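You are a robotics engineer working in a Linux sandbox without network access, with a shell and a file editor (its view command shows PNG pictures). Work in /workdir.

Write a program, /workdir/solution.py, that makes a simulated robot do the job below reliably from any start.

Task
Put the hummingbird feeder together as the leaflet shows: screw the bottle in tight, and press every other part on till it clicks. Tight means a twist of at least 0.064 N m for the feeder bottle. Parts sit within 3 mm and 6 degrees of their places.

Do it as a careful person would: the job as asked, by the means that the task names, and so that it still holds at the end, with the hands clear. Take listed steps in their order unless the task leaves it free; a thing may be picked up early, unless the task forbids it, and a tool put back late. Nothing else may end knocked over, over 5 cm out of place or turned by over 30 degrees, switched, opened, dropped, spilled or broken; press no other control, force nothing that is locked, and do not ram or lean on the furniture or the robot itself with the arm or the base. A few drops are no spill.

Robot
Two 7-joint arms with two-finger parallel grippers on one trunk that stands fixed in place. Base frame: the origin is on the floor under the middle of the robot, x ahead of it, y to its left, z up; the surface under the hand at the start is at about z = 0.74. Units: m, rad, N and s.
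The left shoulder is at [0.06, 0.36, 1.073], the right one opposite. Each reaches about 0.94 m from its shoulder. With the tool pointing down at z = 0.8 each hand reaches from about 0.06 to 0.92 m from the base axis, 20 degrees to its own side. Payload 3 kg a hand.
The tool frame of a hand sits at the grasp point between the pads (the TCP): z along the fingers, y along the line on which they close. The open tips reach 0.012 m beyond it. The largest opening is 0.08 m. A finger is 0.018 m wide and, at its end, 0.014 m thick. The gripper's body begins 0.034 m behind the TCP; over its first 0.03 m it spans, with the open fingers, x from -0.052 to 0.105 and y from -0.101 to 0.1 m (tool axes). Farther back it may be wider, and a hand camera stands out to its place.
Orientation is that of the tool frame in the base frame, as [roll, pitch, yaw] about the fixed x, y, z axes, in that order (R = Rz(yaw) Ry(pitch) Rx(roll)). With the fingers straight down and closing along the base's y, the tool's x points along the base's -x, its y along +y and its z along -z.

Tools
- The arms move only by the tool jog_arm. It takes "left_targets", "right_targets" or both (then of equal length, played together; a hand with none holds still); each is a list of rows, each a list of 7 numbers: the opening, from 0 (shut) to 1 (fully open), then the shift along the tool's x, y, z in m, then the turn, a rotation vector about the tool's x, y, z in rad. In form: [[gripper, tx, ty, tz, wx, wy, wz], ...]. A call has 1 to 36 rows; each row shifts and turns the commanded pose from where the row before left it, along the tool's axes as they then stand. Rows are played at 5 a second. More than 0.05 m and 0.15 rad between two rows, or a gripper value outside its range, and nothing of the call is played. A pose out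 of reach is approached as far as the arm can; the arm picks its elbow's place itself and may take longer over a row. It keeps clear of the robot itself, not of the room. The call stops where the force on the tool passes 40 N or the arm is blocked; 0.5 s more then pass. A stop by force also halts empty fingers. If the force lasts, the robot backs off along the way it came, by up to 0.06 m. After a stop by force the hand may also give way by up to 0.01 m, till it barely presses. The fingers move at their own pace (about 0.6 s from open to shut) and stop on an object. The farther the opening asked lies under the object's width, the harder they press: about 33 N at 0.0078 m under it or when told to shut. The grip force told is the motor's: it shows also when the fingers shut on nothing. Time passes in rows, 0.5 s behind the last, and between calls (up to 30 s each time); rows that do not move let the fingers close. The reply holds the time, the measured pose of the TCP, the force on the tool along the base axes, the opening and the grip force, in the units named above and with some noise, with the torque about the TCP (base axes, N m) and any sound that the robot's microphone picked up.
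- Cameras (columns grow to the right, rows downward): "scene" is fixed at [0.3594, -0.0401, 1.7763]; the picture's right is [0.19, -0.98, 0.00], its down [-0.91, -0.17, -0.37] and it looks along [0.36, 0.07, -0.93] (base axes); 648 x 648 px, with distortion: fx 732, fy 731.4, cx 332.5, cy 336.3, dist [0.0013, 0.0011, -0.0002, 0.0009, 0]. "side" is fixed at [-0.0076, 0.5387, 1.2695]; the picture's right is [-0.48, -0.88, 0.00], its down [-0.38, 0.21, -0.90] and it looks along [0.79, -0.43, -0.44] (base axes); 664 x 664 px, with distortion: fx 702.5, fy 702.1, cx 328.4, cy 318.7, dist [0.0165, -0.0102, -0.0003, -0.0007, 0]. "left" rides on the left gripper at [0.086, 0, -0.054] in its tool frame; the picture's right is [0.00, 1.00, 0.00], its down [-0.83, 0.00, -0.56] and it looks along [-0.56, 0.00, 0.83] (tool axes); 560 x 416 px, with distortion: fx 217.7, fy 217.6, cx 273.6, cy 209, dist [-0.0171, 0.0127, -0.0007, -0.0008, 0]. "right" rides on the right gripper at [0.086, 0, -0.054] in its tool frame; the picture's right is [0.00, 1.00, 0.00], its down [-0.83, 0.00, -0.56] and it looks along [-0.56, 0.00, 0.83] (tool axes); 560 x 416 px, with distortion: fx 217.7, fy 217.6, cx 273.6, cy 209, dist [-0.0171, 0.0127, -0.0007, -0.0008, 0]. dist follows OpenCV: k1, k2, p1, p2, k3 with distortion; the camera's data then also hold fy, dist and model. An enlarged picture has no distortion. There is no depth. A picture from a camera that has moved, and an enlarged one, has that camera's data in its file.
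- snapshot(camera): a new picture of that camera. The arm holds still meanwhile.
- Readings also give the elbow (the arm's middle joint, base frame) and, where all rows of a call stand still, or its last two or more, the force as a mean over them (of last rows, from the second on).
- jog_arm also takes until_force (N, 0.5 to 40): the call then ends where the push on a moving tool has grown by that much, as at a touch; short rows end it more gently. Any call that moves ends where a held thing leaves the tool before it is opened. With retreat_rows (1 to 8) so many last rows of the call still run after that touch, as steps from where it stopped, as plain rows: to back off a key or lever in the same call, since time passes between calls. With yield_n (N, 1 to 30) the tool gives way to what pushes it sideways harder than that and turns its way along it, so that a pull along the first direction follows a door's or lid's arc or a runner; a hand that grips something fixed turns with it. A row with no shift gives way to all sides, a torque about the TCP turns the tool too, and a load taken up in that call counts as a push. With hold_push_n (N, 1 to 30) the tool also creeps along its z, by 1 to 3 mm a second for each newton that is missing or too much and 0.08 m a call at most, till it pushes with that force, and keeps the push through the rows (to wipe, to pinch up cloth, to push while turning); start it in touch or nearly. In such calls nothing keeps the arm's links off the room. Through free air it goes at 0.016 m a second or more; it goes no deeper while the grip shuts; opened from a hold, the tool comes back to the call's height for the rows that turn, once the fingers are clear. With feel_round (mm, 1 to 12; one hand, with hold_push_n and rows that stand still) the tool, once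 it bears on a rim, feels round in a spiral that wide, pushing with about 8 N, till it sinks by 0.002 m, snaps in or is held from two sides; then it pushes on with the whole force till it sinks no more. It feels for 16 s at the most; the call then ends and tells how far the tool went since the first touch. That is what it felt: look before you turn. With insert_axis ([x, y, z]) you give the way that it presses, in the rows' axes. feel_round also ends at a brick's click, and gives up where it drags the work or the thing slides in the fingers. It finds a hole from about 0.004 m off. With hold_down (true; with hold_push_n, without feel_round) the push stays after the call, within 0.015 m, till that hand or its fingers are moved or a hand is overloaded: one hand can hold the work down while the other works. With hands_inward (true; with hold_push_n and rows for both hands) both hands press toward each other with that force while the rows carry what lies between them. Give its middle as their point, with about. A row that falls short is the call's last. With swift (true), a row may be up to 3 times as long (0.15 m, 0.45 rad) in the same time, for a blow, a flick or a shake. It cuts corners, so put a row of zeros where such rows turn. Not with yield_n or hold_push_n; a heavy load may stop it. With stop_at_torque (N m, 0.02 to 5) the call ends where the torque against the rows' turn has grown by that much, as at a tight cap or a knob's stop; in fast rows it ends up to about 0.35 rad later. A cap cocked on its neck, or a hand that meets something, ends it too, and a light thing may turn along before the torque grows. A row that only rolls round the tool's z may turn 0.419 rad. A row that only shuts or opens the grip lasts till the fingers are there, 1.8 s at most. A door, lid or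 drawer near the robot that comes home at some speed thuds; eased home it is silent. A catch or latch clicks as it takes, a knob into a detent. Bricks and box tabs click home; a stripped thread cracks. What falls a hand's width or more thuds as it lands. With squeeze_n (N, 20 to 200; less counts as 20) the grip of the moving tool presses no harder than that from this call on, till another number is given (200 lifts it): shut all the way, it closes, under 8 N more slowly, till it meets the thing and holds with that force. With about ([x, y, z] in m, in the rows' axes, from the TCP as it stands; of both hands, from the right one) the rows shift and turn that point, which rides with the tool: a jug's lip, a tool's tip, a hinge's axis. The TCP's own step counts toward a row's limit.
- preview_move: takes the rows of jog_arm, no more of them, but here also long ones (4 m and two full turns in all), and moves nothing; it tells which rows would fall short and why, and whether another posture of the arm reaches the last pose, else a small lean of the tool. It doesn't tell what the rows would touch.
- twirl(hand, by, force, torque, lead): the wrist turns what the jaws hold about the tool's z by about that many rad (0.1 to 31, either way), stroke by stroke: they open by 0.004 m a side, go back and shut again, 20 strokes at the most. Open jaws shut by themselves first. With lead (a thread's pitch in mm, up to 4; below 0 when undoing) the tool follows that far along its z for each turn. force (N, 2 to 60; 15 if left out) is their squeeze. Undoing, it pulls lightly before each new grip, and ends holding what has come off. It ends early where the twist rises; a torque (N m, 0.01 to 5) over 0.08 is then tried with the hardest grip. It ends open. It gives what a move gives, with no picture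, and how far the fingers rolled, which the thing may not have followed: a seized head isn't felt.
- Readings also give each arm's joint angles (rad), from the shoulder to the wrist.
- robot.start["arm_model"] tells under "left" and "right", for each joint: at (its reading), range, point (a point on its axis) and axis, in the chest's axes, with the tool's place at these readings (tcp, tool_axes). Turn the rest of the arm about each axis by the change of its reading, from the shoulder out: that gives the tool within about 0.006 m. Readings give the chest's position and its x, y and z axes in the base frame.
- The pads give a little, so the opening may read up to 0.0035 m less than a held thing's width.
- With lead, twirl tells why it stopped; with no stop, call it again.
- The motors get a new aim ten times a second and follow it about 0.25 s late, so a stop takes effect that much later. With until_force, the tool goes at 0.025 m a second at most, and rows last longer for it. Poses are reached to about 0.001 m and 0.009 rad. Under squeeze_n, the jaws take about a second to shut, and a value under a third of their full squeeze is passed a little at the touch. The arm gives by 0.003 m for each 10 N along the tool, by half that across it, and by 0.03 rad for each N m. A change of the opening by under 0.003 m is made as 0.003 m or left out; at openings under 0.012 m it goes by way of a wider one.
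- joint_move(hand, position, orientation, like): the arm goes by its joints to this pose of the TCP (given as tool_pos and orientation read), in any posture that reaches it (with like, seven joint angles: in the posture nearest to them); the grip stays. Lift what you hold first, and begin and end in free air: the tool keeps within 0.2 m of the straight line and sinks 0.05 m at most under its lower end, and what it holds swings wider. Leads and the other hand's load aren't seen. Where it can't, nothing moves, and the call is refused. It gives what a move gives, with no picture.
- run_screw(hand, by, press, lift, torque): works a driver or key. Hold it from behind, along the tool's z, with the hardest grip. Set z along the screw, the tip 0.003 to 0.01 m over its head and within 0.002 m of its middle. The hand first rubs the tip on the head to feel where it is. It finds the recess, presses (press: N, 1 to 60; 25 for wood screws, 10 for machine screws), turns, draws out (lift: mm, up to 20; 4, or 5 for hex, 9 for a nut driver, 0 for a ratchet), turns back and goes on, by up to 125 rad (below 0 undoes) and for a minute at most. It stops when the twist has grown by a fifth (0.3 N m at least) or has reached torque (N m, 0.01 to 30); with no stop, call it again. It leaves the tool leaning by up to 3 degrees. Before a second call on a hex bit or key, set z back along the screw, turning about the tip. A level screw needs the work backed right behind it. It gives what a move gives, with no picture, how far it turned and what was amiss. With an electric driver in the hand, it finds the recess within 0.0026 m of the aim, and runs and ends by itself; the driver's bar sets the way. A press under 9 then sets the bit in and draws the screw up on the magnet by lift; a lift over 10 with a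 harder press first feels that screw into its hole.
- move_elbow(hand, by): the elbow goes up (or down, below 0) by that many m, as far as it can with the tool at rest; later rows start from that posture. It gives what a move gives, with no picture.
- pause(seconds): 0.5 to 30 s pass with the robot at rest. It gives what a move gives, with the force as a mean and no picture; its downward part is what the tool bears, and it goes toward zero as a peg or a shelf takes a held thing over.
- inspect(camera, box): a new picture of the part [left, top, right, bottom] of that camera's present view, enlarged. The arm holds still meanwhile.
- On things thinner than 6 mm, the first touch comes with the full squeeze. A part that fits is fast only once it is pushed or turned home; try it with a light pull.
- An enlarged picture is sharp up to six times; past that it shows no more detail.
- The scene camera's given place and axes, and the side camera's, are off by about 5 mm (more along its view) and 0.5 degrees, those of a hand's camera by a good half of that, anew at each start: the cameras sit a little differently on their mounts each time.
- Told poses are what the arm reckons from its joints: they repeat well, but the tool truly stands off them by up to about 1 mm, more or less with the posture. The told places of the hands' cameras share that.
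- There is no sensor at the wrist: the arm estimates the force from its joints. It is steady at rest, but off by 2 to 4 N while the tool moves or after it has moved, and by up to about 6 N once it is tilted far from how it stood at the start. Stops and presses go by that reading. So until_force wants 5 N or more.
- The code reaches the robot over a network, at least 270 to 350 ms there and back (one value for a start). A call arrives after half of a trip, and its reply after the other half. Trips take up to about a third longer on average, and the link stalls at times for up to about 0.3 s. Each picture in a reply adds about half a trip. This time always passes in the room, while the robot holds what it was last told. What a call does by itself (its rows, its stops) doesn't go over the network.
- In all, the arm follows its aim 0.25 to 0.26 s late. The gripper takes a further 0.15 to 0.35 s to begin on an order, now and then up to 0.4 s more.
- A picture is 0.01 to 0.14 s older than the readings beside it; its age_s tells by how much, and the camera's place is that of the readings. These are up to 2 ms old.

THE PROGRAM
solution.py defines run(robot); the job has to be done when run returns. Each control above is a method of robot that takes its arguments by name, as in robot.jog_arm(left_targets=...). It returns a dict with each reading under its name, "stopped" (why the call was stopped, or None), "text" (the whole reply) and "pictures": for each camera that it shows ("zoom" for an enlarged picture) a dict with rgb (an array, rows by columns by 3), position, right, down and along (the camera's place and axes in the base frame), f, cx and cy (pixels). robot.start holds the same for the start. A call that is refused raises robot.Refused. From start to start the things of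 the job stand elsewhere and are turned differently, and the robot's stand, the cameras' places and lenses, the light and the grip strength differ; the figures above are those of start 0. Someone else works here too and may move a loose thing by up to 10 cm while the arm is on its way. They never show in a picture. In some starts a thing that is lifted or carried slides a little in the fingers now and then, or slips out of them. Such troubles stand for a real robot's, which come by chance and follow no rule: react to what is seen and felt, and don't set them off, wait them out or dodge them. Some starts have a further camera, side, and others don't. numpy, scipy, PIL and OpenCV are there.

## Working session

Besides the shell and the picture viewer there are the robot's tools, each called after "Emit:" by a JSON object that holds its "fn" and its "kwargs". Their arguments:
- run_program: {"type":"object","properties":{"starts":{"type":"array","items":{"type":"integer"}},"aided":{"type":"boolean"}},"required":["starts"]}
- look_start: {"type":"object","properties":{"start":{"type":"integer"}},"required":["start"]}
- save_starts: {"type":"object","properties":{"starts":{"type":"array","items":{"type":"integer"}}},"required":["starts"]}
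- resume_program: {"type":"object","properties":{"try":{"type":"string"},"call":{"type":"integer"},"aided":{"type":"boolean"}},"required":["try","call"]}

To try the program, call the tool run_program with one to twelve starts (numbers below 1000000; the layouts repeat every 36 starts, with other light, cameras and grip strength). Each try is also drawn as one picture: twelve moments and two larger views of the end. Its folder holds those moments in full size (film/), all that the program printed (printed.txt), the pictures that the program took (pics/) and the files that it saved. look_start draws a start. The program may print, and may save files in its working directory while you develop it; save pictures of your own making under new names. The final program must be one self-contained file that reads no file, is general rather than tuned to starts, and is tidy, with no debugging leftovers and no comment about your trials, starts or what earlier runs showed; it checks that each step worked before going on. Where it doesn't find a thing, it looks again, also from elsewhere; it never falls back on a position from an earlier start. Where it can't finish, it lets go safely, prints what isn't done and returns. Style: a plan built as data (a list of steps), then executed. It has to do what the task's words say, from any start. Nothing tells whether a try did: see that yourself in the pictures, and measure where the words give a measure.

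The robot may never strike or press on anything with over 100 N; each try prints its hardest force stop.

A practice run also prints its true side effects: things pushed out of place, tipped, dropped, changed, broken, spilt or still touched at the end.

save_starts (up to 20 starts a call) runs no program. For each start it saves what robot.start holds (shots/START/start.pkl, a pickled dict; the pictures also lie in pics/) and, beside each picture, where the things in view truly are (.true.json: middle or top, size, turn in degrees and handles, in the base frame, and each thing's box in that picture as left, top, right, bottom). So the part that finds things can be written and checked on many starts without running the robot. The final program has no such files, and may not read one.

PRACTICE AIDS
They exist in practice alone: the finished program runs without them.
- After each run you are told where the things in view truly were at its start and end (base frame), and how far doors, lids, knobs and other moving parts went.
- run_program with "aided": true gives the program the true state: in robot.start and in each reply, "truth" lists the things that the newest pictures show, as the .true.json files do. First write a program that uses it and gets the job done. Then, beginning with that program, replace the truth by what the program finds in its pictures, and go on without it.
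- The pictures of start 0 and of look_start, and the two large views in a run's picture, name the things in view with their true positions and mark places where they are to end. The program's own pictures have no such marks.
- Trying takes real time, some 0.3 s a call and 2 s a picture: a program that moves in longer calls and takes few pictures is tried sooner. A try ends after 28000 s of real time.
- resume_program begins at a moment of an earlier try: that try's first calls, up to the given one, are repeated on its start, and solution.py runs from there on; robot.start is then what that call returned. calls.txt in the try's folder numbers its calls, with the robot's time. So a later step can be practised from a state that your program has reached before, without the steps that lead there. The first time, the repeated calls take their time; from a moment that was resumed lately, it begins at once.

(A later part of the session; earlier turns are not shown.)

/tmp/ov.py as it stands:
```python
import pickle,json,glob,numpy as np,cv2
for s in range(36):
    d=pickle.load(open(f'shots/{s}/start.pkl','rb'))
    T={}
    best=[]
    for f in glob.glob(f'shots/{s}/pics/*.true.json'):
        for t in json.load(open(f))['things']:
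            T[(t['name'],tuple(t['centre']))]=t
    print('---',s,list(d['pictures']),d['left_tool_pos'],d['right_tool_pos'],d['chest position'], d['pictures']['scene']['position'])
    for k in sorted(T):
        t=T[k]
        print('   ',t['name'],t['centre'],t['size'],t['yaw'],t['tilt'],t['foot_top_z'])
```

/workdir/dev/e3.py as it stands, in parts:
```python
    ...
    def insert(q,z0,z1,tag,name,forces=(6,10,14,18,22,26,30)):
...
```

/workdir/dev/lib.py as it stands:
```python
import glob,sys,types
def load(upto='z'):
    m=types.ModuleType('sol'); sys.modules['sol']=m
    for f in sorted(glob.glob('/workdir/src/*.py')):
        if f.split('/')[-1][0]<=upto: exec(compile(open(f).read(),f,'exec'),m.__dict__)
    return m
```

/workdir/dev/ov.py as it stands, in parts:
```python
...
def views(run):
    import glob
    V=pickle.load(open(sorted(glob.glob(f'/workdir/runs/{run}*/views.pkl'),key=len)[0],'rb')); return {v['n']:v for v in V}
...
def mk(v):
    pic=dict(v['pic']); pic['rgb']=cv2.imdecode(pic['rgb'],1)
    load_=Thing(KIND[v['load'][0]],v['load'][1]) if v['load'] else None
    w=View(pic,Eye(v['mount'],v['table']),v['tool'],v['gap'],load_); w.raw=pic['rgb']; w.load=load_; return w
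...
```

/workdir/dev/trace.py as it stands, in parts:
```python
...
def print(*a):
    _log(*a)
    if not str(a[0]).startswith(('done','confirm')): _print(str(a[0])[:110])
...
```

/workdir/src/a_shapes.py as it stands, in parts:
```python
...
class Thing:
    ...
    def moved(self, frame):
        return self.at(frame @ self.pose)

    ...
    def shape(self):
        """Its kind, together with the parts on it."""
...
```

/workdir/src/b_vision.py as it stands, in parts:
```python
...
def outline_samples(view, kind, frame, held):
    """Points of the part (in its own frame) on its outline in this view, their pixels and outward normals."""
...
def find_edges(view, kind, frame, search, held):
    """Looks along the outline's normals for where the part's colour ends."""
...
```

```bash
cd /workdir && grep -n "setback\|heldfit\|holds\| put " runs/034_start45/log.txt | sed -n 1,40p | cut -c1-220
```

```text
20:[80s #39]   holds 0.0432 at [-0.399   0.0199 24.7982] lean 0 spin -0.89
21:[85s #42]    heldfit 0.35
22:[85s #42]    heldfit 0.34
23:[85s #42]    heldfit 0.34
24:[85s #42]    heldfit 0.38
25:[85s #42]    heldfit 0.34
26:[85s #42]    heldfit 0.18
27:[85s #42] setback (press the cover on): the cover has shifted in the fingers
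31:[99s #48]  put cover [ 0.7599 -0.3298]
35:[114s #58]   holds 0.0432 at [ 0.1533 -0.0199 24.0993] lean 0 spin 1.27
36:[117s #61]    heldfit 0.36
37:[117s #61]    heldfit 0.37
38:[117s #61]    heldfit 0.37
39:[117s #61]    heldfit 0.41
40:[117s #61]    heldfit 0.36
41:[117s #61]    heldfit 0.36
42:[117s #61] setback (press the cover on): the cover has shifted in the fingers
46:[131s #67]  put cover [ 0.76   -0.3301]
50:[142s #75]   holds 0.043 at [ 0.0285 -0.0324 24.4998] lean 0 spin 0.74
51:[145s #78]    heldfit 0.35
52:[145s #78]    heldfit 0.35
53:[145s #78]    heldfit 0.38
54:[145s #78]    heldfit 0.4
55:[145s #78]    heldfit 0.35
56:[145s #78]    heldfit 0.37
57:[145s #78] setback (press the cover on): the cover has shifted in the fingers
61:[159s #84]  put cover [ 0.76   -0.3301]
65:[171s #92]   holds 0.043 at [ 0.4193 -0.0074 24.4004] lean 0 spin 0.74
66:[179s #95]    heldfit 0.7
77:[205s #109] setback (press flower 1 on): the flower is not as it was
84:[255s #132]   holds 0.0307 at [ 0.0483 -0.0038 13.6005] lean 0 spin 0.84
85:[260s #135]    heldfit 0.86
95:[291s #152]   holds 0.0307 at [ 0.0424  0.0332 14.2988] lean 0 spin -0.74
96:[296s #155]    heldfit 0.78
106:[327s #172]   holds 0.0307 at [-0.4934  0.061  14.3002] lean 0 spin 1.12
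107:[332s #175]    heldfit 0.83
116:[362s #189]   holds 0.0307 at [-7.4788  0.013  15.2766] lean 28 spin 2.46
120:[374s #194]  put flower [ 0.7205 -0.1303]
123:[387s #202]   holds 0.0307 at [ 0.427  -0.0517 14.5008] lean 0 spin 0.86
124:[391s #205]    heldfit 0.75
```

```bash
cd /workdir && cat src/a_shapes.py; cat dev/trace.py
```

```text
"""Puts the hummingbird feeder together in the leaflet's order.

The hand cameras find the parts by colour and measure them by their outlines. The job is a list of
steps (make_plan) that run() carries out one by one; a step that fails is tried again after a new look.
Poses are 4 x 4 matrices in the base frame, in metres.
"""
import re
from dataclasses import dataclass, field, replace

import cv2
import numpy as np
from scipy import ndimage
from scipy.optimize import differential_evolution
from scipy.spatial.distance import cdist
from scipy.spatial.transform import Rotation

TABLE = 0.74
QUARTER = np.pi / 2
UP = np.array([0.0, 0.0, 1.0])


class Setback(Exception):
    """Something did not go as meant; the step can be tried again. It may name a thing that got lost."""

    def __init__(self, message, lost=None):
        super().__init__(message)
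        self.lost = lost


# ---------------------------------------------------------------- geometry

def pose(place=(0, 0, 0), turn=(0, 0, 0)):
    matrix = np.eye(4)
    matrix[:3, :3] = Rotation.from_rotvec(turn).as_matrix()
    matrix[:3, 3] = place
    return matrix


def upright(xy, yaw=0.0, z=TABLE):
    return pose((xy[0], xy[1], z), (0, 0, yaw))


def shifted(frame, shift):
    return pose(shift) @ frame


def placed(frame, place):
    return shifted(frame, place - frame[:3, 3])


def at_height(frame, z):
    return shifted(frame, (z - frame[2, 3]) * UP)


def apply(frame, points):
    return np.asarray(points) @ frame[:3, :3].T + frame[:3, 3]


def heading(vector):
    return np.arctan2(vector[1], vector[0])


def length(vector):
    return np.linalg.norm(vector, axis=-1)


def angle_between(a, b):
    return np.arccos(np.clip((np.einsum('...ij,...ij', a[..., :3, :3], b[..., :3, :3]) - 1) / 2, -1, 1))


def slant(frame):
    """The angle between the z axis of a frame and the vertical."""
    return np.arccos(np.clip(frame[2, 2], -1, 1))


def wrap(angle, period=2 * np.pi):
    return (angle + period / 2) % period - period / 2


def polar(radius, angle, z=0.0):
    return np.array([radius * np.cos(angle), radius * np.sin(angle), z])


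def lathe(profile, sides=48, at=(0, 0, 0)):
    """The corners of a convex round body, from its (radius, height) pairs in mm."""
    angles = np.arange(sides) * 2 * np.pi / sides
    return np.array([polar(r, a, z) + at for r, z in profile for a in angles]) / 1000


def box(xs, ys, zs):
    return np.array([(x, y, z) for x in xs for y in ys for z in zs], float)


def hoop(radius, tube, z, sides):
    ball = [(tube * np.cos(a), tube * np.sin(a)) for a in np.radians([-75, -45, -15, 15, 45, 75])]
    knots = [lathe(ball, 12, polar(radius, k * 2 * np.pi / sides, z)) for k in range(sides)]
    return [np.vstack((knots[k - 1], knots[k])) for k in range(sides)]


# ---------------------------------------------------------------- the parts

@dataclass(frozen=True, eq=False)
class Kind:
    """A kind of part as convex pieces. Its frame has z along its axis, from its foot."""
    name: str
    count: int
    colour: str
    radius: float       # of its footprint
    height: float
    waist: float        # its width where it is gripped
    ledge: float        # how far over its foot the fingertips stay
    fold: int           # how often its look repeats round its axis
    outline: tuple      # pieces whose edges show
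    filling: tuple = ()  # pieces that only hide edges

    @property
    def period(self):
        return 2 * np.pi / self.fold


SEAT_RADIUS = 0.0505    # of the circle on which the cover's four pegs stand
PEG_HOLES = 0.0195      # their height over the cover's foot
ON_PEG = 0.0143         # the height of the bottle's mouth when it stands on the draining peg

DISH = Kind('dish', 1, 'red', 0.101, 0.042, 0.036, 0.018, 4,
            (lathe([(67.8, 0), (70, 24.3)], 96), *hoop(97.06, 3.3, 12.35, 24),
             *(apply(pose(turn=(0, 0, (k + 0.5) * QUARTER)), box((66, 97), (-3.6, 3.6), (9.3, 15.3)) / 1000)
               for k in range(4))),
            (lathe([(18, 0), (18, 42)]),))
COVER = Kind('cover', 1, 'red', 0.074, 0.025, 0.044, 0.0125, 4,
             (lathe([(73.6, 0), (74, 10.25)], 96),),
             (lathe([(22, 0), (22, 25)]),
              *(lathe([(5, 0), (5, 20)], 12, polar(SEAT_RADIUS * 1000, k * QUARTER)) for k in range(4))))
FLOWER = Kind('flower', 4, 'white', 0.0165, 0.0185, 0.0316, 0.002, 5,
              (*(lathe([(8.71, 3), (8.71, 11.15)], 24, polar(7.82, k * 2 * np.pi / 5)) for k in range(5)),
               lathe([(5.58, 5), (5.58, 17.5), (4.3, 18.8)], 24)),
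              (lathe([(9, 0), (9, 10)], 24),))
GUARD = Kind('bee guard', 4, 'yellow', 0.009, 0.0165, 0.018, 0.002, 6,
             (lathe([(9, 0), (9, 9.2)]),),
             (lathe([(8.3, 9), (7, 13), (4, 15.8), (1, 16.7)], 24),))
CAP = Kind('hanger cap', 1, 'red', 0.019, 0.04, 0.0378, 0.003, 2,
           (lathe([(18.9, 0), (18.9, 17.3)]),),
           (lathe([(16, 17.3), (11, 22), (11, 35), (5, 41)], 24),))
PEG = Kind('draining peg', 1, 'tan', 0.04, 0.042, 0.019, 0.017, 1,
           (lathe([(39.9, 0), (39.9, 11.9), (37.5, 14.3)], 96), lathe([(9.5, 10), (9.5, 37.9), (7, 42)], 24)))
BOTTLE = Kind('bottle', 1, 'blue', 0.028, 0.153, 0.056, 0.115, 1,
              (lathe([(13.5, 0), (13.5, 32.8)]),
               lathe([(13.5, 32.8), (27.6, 54), (27.6, 136.5), (23.7, 140.4)]),
               lathe([(7.8, 140), (7.8, 152.5)], 24)))
KINDS = (DISH, COVER, FLOWER, GUARD, CAP, PEG, BOTTLE)


def tipped(kind, middle, foot, tilt, spin=0.0):
    """The pose of a part that is tilted about its middle, with its foot toward a heading."""
    return pose(middle, foot * UP) @ pose(turn=(0, -tilt, 0)) @ pose(-kind.height / 2 * UP, spin * UP)


def lying(xy, neck):
    return tipped(BOTTLE, (xy[0], xy[1], TABLE + BOTTLE.radius), neck, QUARTER)


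@dataclass(eq=False)
class Thing:
    kind: Kind
    pose: np.ndarray
    doubt: float = 0.001    # how far its place may be off
    sightings: int = 1
    fitted: list = field(default_factory=list)      # the parts on it, posed in its frame

    @property
    def middle(self):
        return apply(self.pose, (0, 0, self.kind.height / 2))

    @property
    def xy(self):
        return self.middle[:2]

    @property
    def yaw(self):
        return heading(self.pose[:, 0])

    @property
    def lies(self):
        return self.kind is BOTTLE and slant(self.pose) > 0.8

    def at(self, frame):
        return replace(self, pose=frame)

    def moved(self, frame):
        return self.at(frame @ self.pose)

    def settled(self):
        """The nearest pose in which it can rest: on the table or, for the upright bottle, on the peg."""
        if self.lies:
            return lying(self.xy, heading(-self.pose[:, 2]))
        return upright(self.xy, self.yaw, TABLE + ON_PEG * (self.kind is BOTTLE))

    def shape(self):
        """Its kind, together with the parts on it."""
        shape = replace(self.kind, outline=list(self.kind.outline), filling=list(self.kind.filling))
        for part in self.fitted:
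            if part.kind is COVER:
                shape = replace(shape, waist=COVER.waist, ledge=part.pose[2, 3] + COVER.ledge)
            edges = shape.outline if part.kind is COVER else shape.filling
            edges.extend(apply(part.pose, piece) for piece in part.kind.outline)
            shape.filling.extend(apply(part.pose, piece) for piece in part.kind.filling)
        return shape

    def pieces(self):
        shape = self.shape()
        return [apply(self.pose, piece) for piece in shape.outline + shape.filling]


# ---- development tracing (not part of the final program)
import time as _time, traceback as _tb, pickle as _pk
np.set_printoptions(precision=4, suppress=True, linewidth=200)
_NAME={'dish':'nectar dish','cover':'feeder cover','flower':'feeder flower','bee guard':'bee guard','hanger cap':'hanger cap','draining peg':'draining peg','bottle':'feeder bottle'}
_S={'t':0,'n':0,'truth':None,'views':[]}
_LOG=[]; _ARM=[]
def _log(*a): _LOG.append(' '.join([f"[{_S['t']:.0f}s #{_S['n']}]",*map(str,a)]))
_print=print
def print(*a):
    _log(*a)
    if not str(a[0]).startswith(('done','confirm')): _print(str(a[0])[:110])
class _Robot:
    def __init__(s,r): s._r=r; s.start=r.start; s.Refused=r.Refused
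    def __getattr__(s,k):
        f=getattr(s._r,k)
        def g(**kw):
            _S['n']+=1; r=f(**kw); _S['t']=r.get('time',_S['t']); _S['r']=r
            if r.get('truth') and r.get('pictures'): _S['truth']=r['truth']
            if 'right_elbow' in r and r['right_elbow'][1]<_S.get('ey',0): _S['ey']=r['right_elbow'][1]; _S['eyn']=_S['n']
            if k in ('jog_arm','joint_move'):
                h=kw.get('hand') or ('left' if 'left_targets' in kw else 'right'); _ARM.append(f"{_S['n']} {k[:4]} {h[0]} {np.round(r[h+'_tool_pos'],3)} e {np.round(r[h+'_elbow'],2)} q {np.round(r[h+'_joint angles'],2)}")
            extra=[l for l in r['text'].split('\n') if not l.startswith(('stops so far','left_','right_','chest','time','left joints','right joints','stopped'))]
            if k=='preview_move':
                if 'every row is in reach' not in r['text']: _log('   preview',r['text'][:130].replace('\n',' '))
            elif k=='joint_move' and (extra or r['stopped']): _log('   joint_move',r['stopped'],extra)
            elif k=='jog_arm':
                h='left' if 'left_targets' in kw else 'right'; o={a:b for a,b in kw.items() if 'targets' not in a}
                if r['stopped'] or extra or 'hold_push_n' in o: _log('   jog',h,o,r[h+'_tool_pos'],'f',r[h+'_ft_force'],'tz',r[h+'_wrist_torque'][2],'gap',r[h+'_finger_gap'],(r['stopped'] or '').split('): ')[-1][:45],[e[-110:] for e in extra] or '')
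            return r
        return g
def _true(kind,xy):
    c=[t for t in _S['truth'] or [] if t['name']==_NAME[kind.name]]
    if not c: return ''
    t=min(c,key=lambda t:length(np.array(t['centre'][:2])-xy)); return f"err={((xy-t['centre'][:2])*1e3).round(1)} z={t['foot_top_z']} tilt={t.get('tilt')}"
def _wrap(cls,name,before=None,after=None):
    f=getattr(cls,name)
    def g(self,*a,**k):
        if before: before(self,*a,**k)
        r=f(self,*a,**k)
        if after: after(self,r,*a,**k)
        return r
    setattr(cls,name,g)
_fit0=fit
def fit(*a,**k):
    r=_fit0(*a,**k); _S['sup']=round(float(r[1]),2)
    if k.get('held'): _log('   heldfit',_S['sup'])
    return r
def _look(self,v):
    r=_S['r']; pic=dict(r['pictures'][self.name]); pic['rgb']=cv2.imencode('.png',pic['rgb'])[1] if KEEP else None
    _S['views'].append(dict(n=_S['n'],hand=self.name,pic=pic,tool=self.tool,gap=self.gap,mount=self.eye.mount.copy(),table=self.eye.table,truth=r.get('truth'),load=(self.load.kind.name,self.load.pose.copy()) if self.load else None))
KEEP=True
_wrap(Arm,'look',after=_look)
_wrap(Hands,'identify',after=lambda s,r,arm,t,v:_log('  saw',t.kind.name,t.xy,f'yaw {np.degrees(t.yaw):.1f}',_S['sup'],_true(t.kind,t.xy)))
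_wrap(Hands,'pick',before=lambda s,arm,t,*a,**k:_log(' pick',arm.name,t.kind.name,t.xy))
_wrap(Hands,'lift',after=lambda s,r,arm,t,*a,**k:_log('  holds',arm.gap,'at',arm.load.pose[:3,3]*1e3,f'lean {np.degrees(np.pi-slant(arm.tool)):.0f} spin {arm.spin(arm.tool):.2f}'))
def _cl0(s,arm,v): _S['lp']=arm.load.pose.copy()
def _cl1(s,r,arm,v):
    d=arm.load.pose@np.linalg.inv(_S['lp']); _log('  in hand: shift',((arm.load.pose-_S['lp'])[:3,3]*1e3).round(1),'turn',np.degrees(Rotation.from_matrix(d[:3,:3]).as_rotvec()).round(1),_true(arm.load.kind,arm.load.moved(arm.tool).xy))
_wrap(Hands,'check_load',_cl0,_cl1)
_wrap(Hands,'put_down',after=lambda s,r,arm,*a:_log(' put',s.bench.things[-1].kind.name,s.bench.things[-1].xy))
_wrap(Arm,'touch',before=lambda s,goal,**k:_log('  touch from',((s.tool-goal)[:3,3]*1e3).round(1)),after=lambda s,r,goal,**k:_log('  touched at',((s.tool-goal)[:3,3]*1e3).round(1)))
def _slip(s):
    _log('  RECOVER',[(t['name'][-6:],t['centre'],t['tilt']) for t in _S['truth'] or [] if t.get('tilt',0)>3 and 'bottle' not in t['name']])
_wrap(Job,'recover',after=lambda s,r,*a:_slip(s))
def _ls(s,r,arm,kind,xy,z):
    _log('  stray?',kind.name,xy,f'{z:.2f}'); _S['views'][-1]['stray']=dict(kind=kind.name,count=len(r.views),xy=xy,reach=0.3 if z==1.0 else 0.08,margin=(s.bench.margin>0),known=[(t.kind.name,t.pose.copy(),[(p.kind.name,p.pose.copy()) for p in t.fitted]) for t in s.bench.things])
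_wrap(Job,'traces_round',after=_ls)
_wrap(Traces,'pose',after=lambda s,r,*a:_log(f'   pose support {r[1]:.2f}'))
_wrap(Job,'make_room',before=lambda s,t:_log('  MAKE ROOM'))
_wrap(Job,'track_down',after=lambda s,r,l:_log('  tracked',l.kind.name,f'z {r[0].middle[2]:.3f} tilt {np.degrees(slant(r[0].pose)):.0f}' if r else 'RESTS',_S['sup'],_true(l.kind,(r[0] if r else s.bench.things[-1]).xy)))
def _sv(s,r):
    for t in s.bench.things: _log('  ',t.kind.name,t.xy.round(3),t.sightings)
    b=s.bench; im=np.dstack([np.clip(b.margin*2000,0,255),np.clip((b.backdrop-TABLE)*800,0,255),(relief(b.things)>0)*255]).astype(np.uint8)[::-1,::-1]; cv2.imwrite('map.png',im)
_wrap(Hands,'survey',after=_sv)
_wrap(Hands,'search',before=lambda s,k,*a:_log(' search',[x.name for x in s.bench.missing(k)]))
_wrap(Job,'choose_site',after=lambda s,r,*a:_log(' site',r,'dish',s.bench.all(DISH)[0].xy))
_wrap(Job,'turn_bottle',after=lambda s,r,arm,a,p:_log(f'  turned {a:.2f} dish followed {r:.2f} z {arm.tool[2,3]:.4f}'))
_run0=run
def run(robot):
    t0=_time.time()
    try: _run0(_Robot(robot))
    except Exception: _log(_tb.format_exc()); _print(_tb.format_exc()[-400:])
    _log('end; real',round(_time.time()-t0),'elbow',_S.get('ey'),_S.get('eyn')); open('arm.txt','w').write('\n'.join(_ARM)); open('log.txt','w').write('\n'.join(_LOG)+'\n'); _pk.dump(_S['views'],open('views.pkl','wb'))
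```

```bash
cd /workdir && cat src/b_vision.py
```

```text
# ---------------------------------------------------------------- pictures

CELL = 0.0025           # maps of the table: rows run along x, columns along y
CORNER = np.array([0.0, -1.05])
GRID = np.stack(np.meshgrid(np.arange(500), np.arange(780), indexing='ij'), -1) * CELL + CORNER


def cells(points):
    """Where points lie in a map, as an index."""
    index = np.rint((np.asarray(points)[..., :2] - CORNER) / CELL).astype(int)
    return np.clip(index[..., 0], 0, GRID.shape[0] - 1), np.clip(index[..., 1], 0, GRID.shape[1] - 1)


def disc(radius):
    reach = int(round(radius / CELL))
    return cv2.getStructuringElement(cv2.MORPH_ELLIPSE, (2 * reach + 1, 2 * reach + 1))


def fill_hull(canvas, corners, value):
    corners = np.rint(np.clip(corners, -3e4, 3e4) * 16).astype(np.int32)
    cv2.fillConvexPoly(canvas, cv2.convexHull(corners), value, cv2.LINE_8, 4)


def sample(image, pixels):
    spots = pixels.astype(np.float32).reshape(len(pixels), -1, 2)
    values = cv2.remap(image, spots[..., 0], spots[..., 1], cv2.INTER_LINEAR, borderMode=cv2.BORDER_REPLICATE)
    return values.reshape(*pixels.shape[:-1], 3)


def ramp(x, low, high):
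    return np.clip((x - low) / (high - low), 0, 1)


def tint(rgb):
    """Red over green, blue over green and brightness, as logarithms."""
    rgb = rgb + np.float32(8)
    return np.log(np.stack((rgb[..., 0] / rgb[..., 1], rgb[..., 2] / rgb[..., 1], rgb.sum(-1)), -1))


def table_tint(rgb):
    """The commonest pale green of a picture: the table, as this camera shows it in this light."""
    tints = tint(cv2.blur(rgb.astype(np.float32), (5, 5))).reshape(-1, 3)
    tints = tints[(tints[:, 2] > 4.8) & (tints[:, 0] < -0.05) & (tints[:, 1] < -0.15)]
    middle = np.array([-0.14, -0.3])
    for spread in (0.2, 0.1, 0.06, 0.04):
        alike = tints[length(tints[:, :2] - middle) < spread]
        middle = np.median(alike[:, :2], 0)
    return np.median(alike, 0)


def against_table(rgb, table):
    """The tints of a picture, taken against the table's as the light changes slowly across it."""
    tints = tint(rgb) - table.astype(np.float32)
    coarse = cv2.resize(tints, None, fx=0.25, fy=0.25, interpolation=cv2.INTER_AREA)
    usable = cv2.resize(rgb, coarse.shape[1::-1], interpolation=cv2.INTER_AREA)[..., ::2].max(-1) < 235
    drift = np.zeros_like(coarse)
    for _ in range(5):
        alike = (usable & np.all(np.abs(coarse - drift) < (0.06, 0.1, 0.5), -1))[..., None].astype(np.float32)
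        blurred = cv2.GaussianBlur(np.dstack((coarse * alike, alike)), (0, 0), 5)
        drift = np.clip(blurred[..., :3] / (blurred[..., 3:] + 0.003), (-0.15, -0.25, -0.5), (0.15, 0.25, 0.3))
    return tints - cv2.resize(drift.astype(np.float32), rgb.shape[1::-1])


COLOURS = {             # how well a tint, taken against the table's, matches: 0 to 1
    'table': lambda r, b, light: ramp(-abs(r), -0.12, -0.07) * ramp(-abs(b), -0.22, -0.12) * ramp(light, -1, -0.7),
    'red': lambda r, b, light: ramp(r, 0.5, 0.9) * ramp(r + b, -0.2, 0.2),
    'white': lambda r, b, light: ramp(r, 0.04, 0.11) * ramp(-r, -0.7, -0.45) * ramp(b, 0.03, 0.1)
    * ramp(light, -0.8, -0.4),
    'yellow': lambda r, b, light: ramp(-b, 0.6, 1.0) * ramp(r, 0.05, 0.15) * ramp(-r, -1, -0.8),
    'tan': lambda r, b, light: ramp(r, 0.1, 0.2) * ramp(-r, -0.9, -0.7) * ramp(-b, -0.08, 0.04) * ramp(b, -1, -0.8),
    'blue': lambda r, b, light: ramp(b - r, 0.1, 0.26) * ramp(-r, -0.06, 0) * ramp(light, -1.4, -1),
    'bluer': lambda r, b, light: 6 * (b - r),   # unbounded: the clear bottle tints whatever is behind it
}


def finger_pieces(gap):
    """The fingers as convex pieces in the tool frame."""
    pieces = []
    for side in (-1, 1):
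        inner = side * gap / 2
        knuckle = box((-0.0095, 0.0095), (inner, inner + side * 0.017), (-0.007,))
        pieces.append(np.vstack((knuckle, box((-0.009, 0.009), (inner, inner + side * 0.014), (0.012,)))))
        pieces.append(np.vstack((knuckle, box((-0.011, 0.011), (inner, inner + side * 0.028), (-0.034,)))))
    return pieces


@dataclass
class Eye:
    """A hand camera: its pose in the tool frame, and how it shows the table."""
    mount: np.ndarray
    table: np.ndarray


class View:
    """A picture of a hand camera."""

    def __init__(self, picture, eye, tool, gap, load=None):
        self.eye, self.tool = eye, tool
        self.rgb = cv2.GaussianBlur(picture['rgb'].astype(np.float32), (0, 0), 0.7)
        self.tints = against_table(self.rgb, eye.table)
        self.size = np.array(self.rgb.shape[1::-1])
        self.focal = np.array([picture['f'], picture.get('fy', picture['f'])])
        self.centre = np.array([picture['cx'], picture['cy']])
        self.distortion = picture.get('dist', (0, 0, 0, 0))[:4]
        palm = box((-0.03, 0.03), (-0.1, 0.1), (-0.034, -0.05))
        hand = self.covers(apply(tool, p) for p in (palm, *finger_pieces(gap), *(load.pieces() if load else ())))
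        self.clear = cv2.distanceTransform(1 - hand, cv2.DIST_L2, 3) > self.focal[0] * 0.02

    @property
    def origin(self):
        return apply(self.tool, self.eye.mount[:3, 3])

    def project(self, points, mount=None):
        camera = self.tool @ (self.eye.mount if mount is None else mount)
        local = (points - camera[:3, 3]) @ camera[:3, :3]
        x, y = np.moveaxis(np.clip(local[..., :2] / np.maximum(local[..., 2:], 1e-4), -4, 4), -1, 0)
        k1, k2, p1, p2 = self.distortion
        r2 = x * x + y * y
        gain = 1 + k1 * r2 + k2 * r2 * r2
        bent = (x * gain + 2 * p1 * x * y + p2 * (r2 + 2 * x * x), y * gain + 2 * p2 * x * y + p1 * (r2 + 2 * y * y))
        return np.stack(bent, -1) * self.focal + self.centre

    def within(self, mask, pixels):
        index = np.rint(np.clip(pixels, 0, self.size - 1)).astype(int)
        return np.all((pixels > 2) & (pixels < self.size - 3), -1) & mask[index[..., 1], index[..., 0]]

    def shows(self, pixels):
        return self.within(self.clear, pixels)

    def match(self, colour, pixels):
        return COLOURS[colour](*np.moveaxis(sample(self.tints, pixels), -1, 0))

    def covers(self, pieces):
        """The mask of the pixels that these convex pieces cover."""
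        mask = np.zeros(self.rgb.shape[:2], np.uint8)
        for piece in pieces:
            fill_hull(mask, self.project(piece), 1)
        return mask

    def on_level(self, point, z):
        """Where the line of sight through a point passes the height z."""
        ray = point - self.origin
        return self.origin + ray * (z - self.origin[2]) / ray[2]


# ---------------------------------------------------------------- measuring a part by its outline

def outline_samples(view, kind, frame, held):
    """Points of the part (in its own frame) on its outline in this view, their pixels and outward normals."""
    beside = view.covers(apply(frame, piece) for piece in kind.outline + kind.filling) == 0
    drawn = [view.project(apply(frame, piece)) for piece in kind.outline]
    step = np.clip(np.ptp(np.vstack(drawn), axis=0).max() / 40, 1.5, 8)
    found = []
    for piece, corners in zip(kind.outline, drawn):
        ring = cv2.convexHull(corners.astype(np.float32), returnPoints=False)[:, 0]
        sides = corners[np.roll(ring, -1)] - corners[ring]
        marks = np.r_[0, np.cumsum(length(sides))]
        along = np.arange(step / 2, marks[-1], max(step, marks[-1] / 600))
        side = np.searchsorted(marks, along, 'right') - 1
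        part = ((along - marks[side]) / length(sides[side]))[:, None]
        points = piece[ring[side]] * (1 - part) + piece[np.roll(ring, -1)[side]] * part
        found.append(np.c_[points, sides[side, ::-1] * (1, -1) / length(sides[side])[:, None]])
    points, normals = np.hsplit(np.vstack(found), [3])
    pixels = view.project(apply(frame, points))
    keep = view.within(beside & (view.clear | held), pixels + 2.5 * normals)
    return points[keep], pixels[keep], normals[keep]


def likeness(view, kind, frame, pixels):
    """How much more these pixels look like what lies inside the part's outline than like its surroundings."""
    body = view.covers(apply(frame, piece) for piece in kind.outline + kind.filling)
    depth = cv2.distanceTransform(body, cv2.DIST_L2, 3) - cv2.distanceTransform(1 - body, cv2.DIST_L2, 3)
    weights, densities = np.float32((14, 14, 6)), []
    tints = sample(view.tints, pixels).reshape(-1, 3) * weights
    for low, high in ((0.1, 1), (-0.7, -0.1)):
        examples = view.tints[(depth >= low * depth.max()) & (depth <= high * depth.max())] * weights
        examples = examples[::len(examples) // 200 + 1]
        densities.append(np.mean((1 + cdist(tints, examples, 'sqeuclidean')) ** -3, 1))
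    return (densities[0] / (densities[0] + densities[1])).reshape(pixels.shape[:-1])


def find_edges(view, kind, frame, search, held):
    """Looks along the outline's normals for where the part's colour ends."""
    points, pixels, normals = outline_samples(view, kind, frame, held)
    if len(points) < 8:
        return None
    scale = view.focal[0] / length(apply(frame, points) - view.origin)
    reach, width = int(search * np.median(scale)) + 2, 3 if np.median(scale) < 5000 else 5
    steps = np.arange(-reach - width, reach + width + 1)
    lines = pixels[:, None] + steps[None, :, None] * normals[:, None]
    if kind.colour == 'white':      # white takes on whatever light or shade falls on it
        inside = ramp(likeness(view, kind, frame, lines), 0.2, 0.8)
    else:
        inside = view.match('bluer' if kind.colour == 'blue' else kind.colour, lines)
    total = np.c_[np.zeros(len(lines)), np.cumsum(inside, 1)]
    at = np.arange(width, len(steps) - width)
    drop = (total[:, at] - total[:, at - width] - total[:, at + width + 1] + total[:, at + 1]) / width
    best = np.argmax(np.minimum(drop, 0.9 + 0.1 * np.sqrt(np.abs(drop))) - 0.15 * np.abs(steps[at]) / reach, 1)
    rows = np.arange(len(best))
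    window = sample(view.rgb, lines[rows[:, None], at[best, None] + np.arange(-width, width + 1)])
    contrast = window[:, :1] - window[:, -1:]
    inner = ((window - window[:, -1:]) * contrast).sum(2) / ((contrast ** 2).sum(2) + 1e-6)
    offset = steps[at[best]] - width + np.clip(inner, 0, 1).sum(1) - 0.5
    sharp = drop[rows, best] > 0.55
    edges = pixels + offset[:, None] * normals
    return dict(view=view, points=points[sharp], edges=edges[sharp], normals=normals[sharp], scale=scale[sharp],
                tried=len(points))


ON_TABLE = (0.01, 0.01, 0.0003, 0.002, 0.002, 0.3)
CAMERA_PLAY = (0.003, 0.003, 0.004, 0.006, 0.006, 0.006)


def fit(views, thing, play=ON_TABLE, axes=None, search=0.006, held=False, calibrate=False):
    """Fits a part's pose to its outline in some views and returns it with the share of the outline that agrees.

    play is how far the pose may be off: three shifts and three turns about its middle, in the given axes.
    With calibrate, the camera's mount is fitted too and comes as a third value. The outline of a held part
    may seem a little wide or narrow all round, which must not be taken for distance.
    """
    pivot = pose(thing.middle)
    pivot[:3, :3] = np.eye(3) if axes is None else axes
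    rest = np.linalg.inv(pivot) @ thing.pose
    spread = np.r_[play, 0.0005 if held else 1e-6, CAMERA_PLAY if calibrate else []]
    guess = np.zeros(len(spread))
    no_spin = np.eye(3) - np.outer(rest[:3, 2], rest[:3, 2]) * (thing.kind not in (DISH, FLOWER))

    def unpack(x):
        mount = views[0].eye.mount
        return pivot @ pose(x[:3], no_spin @ x[3:6]) @ rest, mount @ pose(x[7:10], x[10:]) if calibrate else mount

    def misses(x, found):
        frame, mount = unpack(x)
        return np.concatenate([((e['view'].project(apply(frame, e['points']), mount) - e['edges'])
                                * e['normals']).sum(1) / e['scale'] for e in found]) + x[6]

    support, shape = 0.0, thing.shape()
    for width in np.geomspace(search, 0.001, 6):
        frame, mount = unpack(guess)
        found = []
        for view in views:
            seen_at = view.tool @ view.eye.mount @ np.linalg.inv(view.tool @ mount) @ frame
            found.append(find_edges(view, shape, seen_at, width, held))
        if any(e is None or len(e['points']) < 6 for e in found):
            support = 0.0
            break
        scale = np.concatenate([e['scale'] for e in found])
        weight = np.concatenate([np.full(len(e['scale']), min(1, 60 / len(e['scale']))) for e in found])
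        noise = 0.0002 + 0.3 / scale
        for _ in range(2):
            miss = misses(guess, found)
            slope = np.array([misses(guess + 1e-5 * step, found) - miss for step in np.eye(len(guess))]) / 1e-5
            trust = weight / noise ** 2 / (1 + (miss / (0.3 * width + 0.3 / scale)) ** 2)
            guess = guess - np.linalg.solve((slope * trust) @ slope.T + np.diag(spread ** -2),
                                            slope @ (trust * miss) + guess * spread ** -2)
        support = np.sum(np.abs(misses(guess, found)) < 0.0006 + 1 / scale) / sum(e['tried'] for e in found)
    frame, mount = unpack(guess)
    return (frame, support, mount) if calibrate else (frame, support)


MARKS = {               # the points of a part that tell how it is turned: spokes, peg holes, ribs and ring
    DISH: [polar(r, (k + 0.5) * QUARTER + a, 0.013) for k in range(4) for r in np.linspace(0.074, 0.092, 7)
           for a in (-0.03, 0, 0.03)],
    COVER: [polar(SEAT_RADIUS, k * QUARTER, 0.019) + polar(0.0028 * (j > 0), j * np.pi / 4)
            for k in range(4) for j in range(9)],
    GUARD: [polar(0.008 * np.cos(a), k * np.pi / 3, 0.0085 + 0.008 * np.sin(a)) for k in range(6)
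            for a in (0.5, 0.7, 0.9, 1.1)],
    CAP: [(0.0087 * np.cos(a), 0, 0.03 + 0.0087 * np.sin(a)) for a in np.linspace(-0.8, np.pi + 0.8, 20)],
}


def turn_to_marks(view, thing):
    """A part's pose, turned about its axis till its marks lie where the picture has them."""
    kind, frame = thing.kind, thing.pose
    if kind not in MARKS:
        return frame
    phases = np.linspace(-np.pi, np.pi, 120, endpoint=False)
    turned = [frame @ pose(turn=(0, 0, phase / kind.fold)) for phase in phases]
    pixels = view.project(np.array([apply(option, MARKS[kind]) for option in turned]))
    seen = view.shows(pixels)
    score = np.log(sample(view.rgb, pixels)[..., 0] + 8)
    if kind is COVER:
        score = score.reshape(len(turned), 4, -1)
        score = np.clip(np.sort(score[..., 1:], -1)[..., 1] - score[..., 0], -0.1, 0.6)
        seen = seen.reshape(len(turned), 4, -1).all(-1)
    if kind is CAP:
        score = view.match('yellow', pixels)
    if kind is DISH:
        score = view.match('red', pixels)
        all_but_spokes = [piece for piece in thing.pieces() if len(piece) > 8]
        seen &= view.within(cv2.dilate(view.covers(all_but_spokes), np.ones((3, 3))) == 0, pixels)
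    score = (score * seen).sum(1) / np.maximum(seen.sum(1), seen.shape[1] / (12 if kind is DISH else 3))
    crest = np.maximum(score - 0.7 * score.max() - 0.3 * np.median(score), 0)
    crest *= np.cos(phases - phases[np.argmax(score)]) > 0.3
    return frame @ pose(turn=(0, 0, np.angle(crest @ np.exp(1j * phases)) / kind.fold))


def find_hole(view, frame, point):
    """The shift from a point of a frame to a dark dot beside it; no shift if there is no such dot."""
    shifts = box(*[np.linspace(-0.008, 0.008, 41)] * 2, (0,))
    dot = [polar(0.003 * (k > 0), k * np.pi / 4) + point for k in range(9)]
    light = sample(view.tints, view.project(apply(frame, shifts[:, None] + dot)))[..., 2]
    depth = light[:, 1:].min(1) - light[:, 0]
    near = length(shifts - shifts[np.argmax(depth)]) < 0.003
    darkness = np.maximum(np.median(light[near, 0]) - light[near, 0], 1e-6)
    return darkness @ shifts[near] / darkness.sum() * (depth.max() > 0.45)


def turn_to_pegs(view, frame):
    """The cover's pose, turned by a little till the holes in its pegs lie where the picture has them."""
    turns = []
    for peg in (polar(SEAT_RADIUS, k * QUARTER, PEG_HOLES) for k in range(4)):
        shift = find_hole(view, frame, peg)
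        if shift.any() and abs(length((peg + shift)[:2]) - SEAT_RADIUS) < 0.002:
            turns.append(np.cross(peg, shift)[2] / SEAT_RADIUS ** 2)
    return frame @ pose(turn=np.mean(turns or 0) * UP)


def best_of(fits):
    return max(fits, key=lambda result: result[1])


def measure(view, thing, search=0.006):
    """The pose of a part that lies about where it is thought to, and how well that fits the picture."""
    kind = thing.kind
    frame, support = fit([view], thing, search=search)
    if kind is DISH:
        turned = thing.at(turn_to_marks(view, thing.at(frame)))
        return best_of([(frame, support), fit([view], turned, search=search / 2)])
    if kind is FLOWER:
        centred = thing.pose @ pose(find_hole(view, thing.pose, kind.height * UP))
        starts = [centred @ pose(turn=(0, 0, k * kind.period / 4)) for k in range(4)]
        frame, support = best_of([(frame, support), *(fit([view], thing.at(start), search=0.003) for start in starts)])
    return turn_to_marks(view, thing.at(frame)), support


# ---------------------------------------------------------------- finding parts

PATTERNS = {            # rings round a part's middle: inner and outer radius, least and most of its colour
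    DISH: ((0.0, 0.065, 0.45, 1), (0.095, 0.1, 0.55, 1), (0.108, 0.12, 0, 0.3)),
    COVER: ((0.025, 0.072, 0.75, 1), (0.08, 0.1, 0, 0.25)),
    PEG: ((0.0, 0.038, 0.55, 1), (0.048, 0.06, 0, 0.25)),
    CAP: ((0.0, 0.018, 0.6, 1), (0.029, 0.04, 0, 0.3)),
    FLOWER: ((0.0, 0.014, 0.55, 1), (0.025, 0.036, 0, 0.2)),
    GUARD: ((0.0, 0.008, 0.45, 1), (0.018, 0.028, 0, 0.2)),
}


def largest_patch(mask):
    _, labels, stats, _ = cv2.connectedComponentsWithStats(mask.astype(np.uint8))
    return labels == 1 + np.argmax(np.r_[stats[1:, cv2.CC_STAT_AREA], 0])


def convex_patch(mask):
    hull = np.zeros(mask.shape, np.uint8)
    if mask.any():
        fill_hull(hull, np.argwhere(mask)[:, ::-1], 1)
    return hull > 0


def room_inside(mask):
    """For each cell, how far it is to the rim of the mask."""
    return cv2.distanceTransform(mask.astype(np.uint8), cv2.DIST_L2, 5) * CELL


class Sight:
    """What a wide view shows, laid out as a map of the table."""
    LEVEL = TABLE + 0.009

    def __init__(self, view):
        self.view = view
        pixels = view.project(np.dstack((GRID, np.full(GRID.shape[:2], self.LEVEL))))
        self.obliquity = length(GRID - view.origin[:2]) / (view.origin[2] - TABLE)
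        self.seen = view.shows(pixels) & (self.obliquity < 2.2)
        tints = np.moveaxis(sample(view.tints, pixels), -1, 0)
        self.layers = {name: colour(*tints) * self.seen for name, colour in COLOURS.items()}
        self.bare = self.layers['table'] > 0.5

    def band(self, colour, inner, outer):
        """The share of a colour in a ring round each cell, and the share of that ring that is in sight."""
        ring = (length(np.moveaxis(np.indices(disc(outer).shape), 0, -1) - len(disc(outer)) // 2) * CELL)
        ring = ((ring >= inner) & (ring <= outer)).astype(np.float32)
        seen, coloured = (cv2.filter2D(x.astype(np.float32), -1, ring / ring.sum())
                          for x in (self.seen, self.layers[colour]))
        return np.clip(coloured / np.maximum(seen, 0.05), 0, 1), seen

    def peaks(self, kind):
        """Where the colours lie as they do round a part of this kind."""
        small = kind.radius < 0.03
        good, score = self.obliquity < 1.5, 0
        for inner, outer, least, most in PATTERNS[kind]:
            share, seen = self.band(kind.colour, inner, outer)
            good &= (share >= least) & (share <= most) & (seen > (0.75 if small else 0.4))
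            score = score + (share if least else -share)
        good &= self.band('table', inner, outer)[0] > 0.3
        if kind is GUARD:
            good &= self.band('red', 0, 0.02)[0] < 0.15
        if small:
            _, labels, stats, _ = cv2.connectedComponentsWithStats((self.layers[kind.colour] > 0.4).astype(np.uint8))
            spans = np.r_[0, stats[1:, 2:4].max(1)] * CELL
            good &= (cv2.dilate(spans[labels], disc(0.005)) < 0.09) | (kind is CAP)
        score = cv2.GaussianBlur(score, (0, 0), 1)
        good &= score >= cv2.dilate(score, disc(min(kind.radius, 0.02)))
        return GRID[good][np.argsort(-score[good])]

    def bottles(self):
        """For each patch that may be the bottle, some poses to try."""
        blue = cv2.morphologyEx((self.layers['blue'] > 0.5).astype(np.uint8), cv2.MORPH_CLOSE, disc(0.008))
        count, labels = cv2.connectedComponents(cv2.morphologyEx(blue, cv2.MORPH_OPEN, disc(0.008)))
        for label in range(1, count):
            patch = GRID[labels == label]
            if 0.003 < len(patch) * CELL ** 2 < 0.025:
                centre = np.r_[patch.mean(0), self.LEVEL]
                middle = self.view.on_level(centre, TABLE + BOTTLE.radius)
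                axis = heading(np.linalg.eigh(np.cov(patch.T))[1][:, 1])
                poses = [lying(middle + polar(0.012, axis + end), axis + end + skew)
                         for end in (0, np.pi) for skew in (0, -0.2, 0.2)]
                if self.view.origin[2] > TABLE + 0.25:
                    poses.append(upright(self.view.on_level(centre, TABLE + 0.12), 0, TABLE + ON_PEG))
                yield [Thing(BOTTLE, frame) for frame in poses]

    def lacks(self, thing):
        """Whether the table shows bare where this thing should be."""
        spot = length(GRID - thing.xy) < 0.6 * thing.kind.radius + thing.doubt + 0.004
        return self.bare[spot].mean() > 0.8 and self.layers[thing.kind.colour][spot].mean() < 0.02

    def things(self, kinds, fitted):
        """The parts that this view shows on the table, the larger first; the dish bears the fitted ones."""
        found = []
        for kind in sorted(kinds, key=lambda k: -k.radius):
            blank = Thing(kind, pose(), fitted=fitted if kind is DISH else [])
            guesses = self.bottles() if kind is BOTTLE else ([blank.at(upright(xy))] for xy in self.peaks(kind))
            for options in guesses:
                if kind is not BOTTLE and any(length(options[0].xy - t.xy) < t.kind.radius for t in found):
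                    continue
                frame, support = options[0].pose, 1
                if kind not in (FLOWER, GUARD):
                    search = 0.016 if kind is BOTTLE else 0.006
                    frame, support = best_of(measure(self.view, option, search) for option in options)
                if support > 0.5:
                    doubt = 0.025 * length(frame[:3, 3] - self.view.origin)
                    found.append(replace(blank, pose=blank.at(frame).settled(), doubt=doubt))
        return found
```

```bash
cd /workdir && cat dev/ov.py; cat dev/t_held2.py | head -40
```

```text
"""python3 dev/ov.py run n1 n2 ... : overlay of the model (at truth poses) on stored views"""
import sys,pickle; sys.path.insert(0,'/workdir/dev')
from lib import load
globals().update({k:v for k,v in load('f').__dict__.items() if not k.startswith('__')})
NAME={'nectar dish':DISH,'feeder cover':COVER,'feeder flower':FLOWER,'bee guard':GUARD,'hanger cap':CAP,'draining peg':PEG,'feeder bottle':BOTTLE}
def views(run):
    import glob
    V=pickle.load(open(sorted(glob.glob(f'/workdir/runs/{run}*/views.pkl'),key=len)[0],'rb')); return {v['n']:v for v in V}
KIND={k.name:k for k in KINDS}
def mk(v):
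    pic=dict(v['pic']); pic['rgb']=cv2.imdecode(pic['rgb'],1)
    load_=Thing(KIND[v['load'][0]],v['load'][1]) if v['load'] else None
    w=View(pic,Eye(v['mount'],v['table']),v['tool'],v['gap'],load_); w.raw=pic['rgb']; w.load=load_; return w
def draw(w,things,S=3,crop=None):
    im=cv2.resize(w.raw,None,fx=S,fy=S,interpolation=cv2.INTER_CUBIC)
    for t,c in things:
        try: p,px,n=outline_samples(w,t.kind,t.pose,True)
        except Exception as e: continue
        for q in px: cv2.circle(im,tuple(np.rint((q+.5)*S-.5).astype(int)),1,c,-1)
    if crop is not None: im=im[crop[1]*S:crop[3]*S,crop[0]*S:crop[2]*S]
    return im[...,::-1]
def truths(v):
    out=[]
    for t in v['truth'] or []:
        if t['name'] in NAME and t['tilt']<10: out.append(Thing(NAME[t['name']],upright(t['centre'],np.radians(t['yaw']),t['foot_top_z'][0])))
    return out
if __name__=='__main__':
    V=views(sys.argv[1]); ims=[]
    for n in sys.argv[2:]:
        v=V[int(n)]; w=mk(v); th=[(t,(0,0,255)) for t in truths(v)]
        if w.load: th.append((w.load.moved(w.tool),(255,0,255)))
        ims.append(draw(w,th,3,(130,20,430,300)))
    while len(ims)%2: ims.append(ims[0]*0)
    cv2.imwrite('/tmp/ov.png',np.vstack([np.hstack(ims[i:i+2]) for i in range(0,len(ims),2)]))
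import sys,glob; sys.path.insert(0,'/workdir/dev')
from ov import *
import lib
np.set_printoptions(precision=1,suppress=True,linewidth=200)
H=pickle.load(open('/workdir/dev/held.pkl','rb'))
class A: pass
kinds=sys.argv[1].split(','); res={}
for i,v in enumerate(H):
    if v['load'][0].split()[-1] not in kinds or i%int(sys.argv[2]): continue
    w=mk(v); a=A(); a.load=w.load; p0=a.load.pose.copy(); R=w.tool[:3,:3]
    e0=(a.load.moved(w.tool).middle-v['true']['centre'])@R*1e3
    try: Hands.check_load(None,a,w)
    except Setback as s: print(v['run'],v['n'],s,e0,v['true']['tilt']); continue
    t=a.load.moved(w.tool); e=(t.middle-v['true']['centre'])@R*1e3; tilt=np.degrees(slant(t.pose))
    res.setdefault(v['load'][0],[]).append((*e0,*e,tilt-v['true']['tilt']))
    if length(e[:2])>2.2 or length(e0)>3 or abs(tilt-v['true']['tilt'])>3 or v['true']['tilt']>2: print(v['run'],v['n'],v['load'][0],'before',e0,'after',e,f'tilt {tilt:.0f} true',v['true']['tilt'])
for k,r in res.items():
    r=np.array(r); print(k,len(r),'median',np.median(r,0),'p90',np.percentile(np.abs(r),90,axis=0),'max',np.abs(r).max(0))
```

```bash
cd /workdir && python3 - <<'E'
import sys; sys.path.insert(0,'dev')
from ov import *
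V=views('034_start45'); ims=[]
for n in (42,61,78,95):
    v=V[n]; w=mk(v); t=w.load.moved(w.tool)
    im=cv2.resize(w.raw,None,fx=1.3,fy=1.3)[...,::-1].copy()
    e=find_edges(w,t.shape(),t.pose,0.002,True)
    p,px,nn=outline_samples(w,t.kind,t.pose,True)
    for q in px: cv2.circle(im,tuple(np.rint(q*1.3).astype(int)),1,(255,0,0),-1)
    for q in e['edges']: cv2.circle(im,tuple(np.rint(q*1.3).astype(int)),2,(0,255,255),-1)
    ims.append(im); print(n,len(px),len(e['edges']))
cv2.imwrite('/tmp/ov.png',np.vstack([np.hstack(ims[i:i+2]) for i in range(0,len(ims),2)]))
E
```

```text
42 110 43
61 111 45
78 111 47
95 110 84
```

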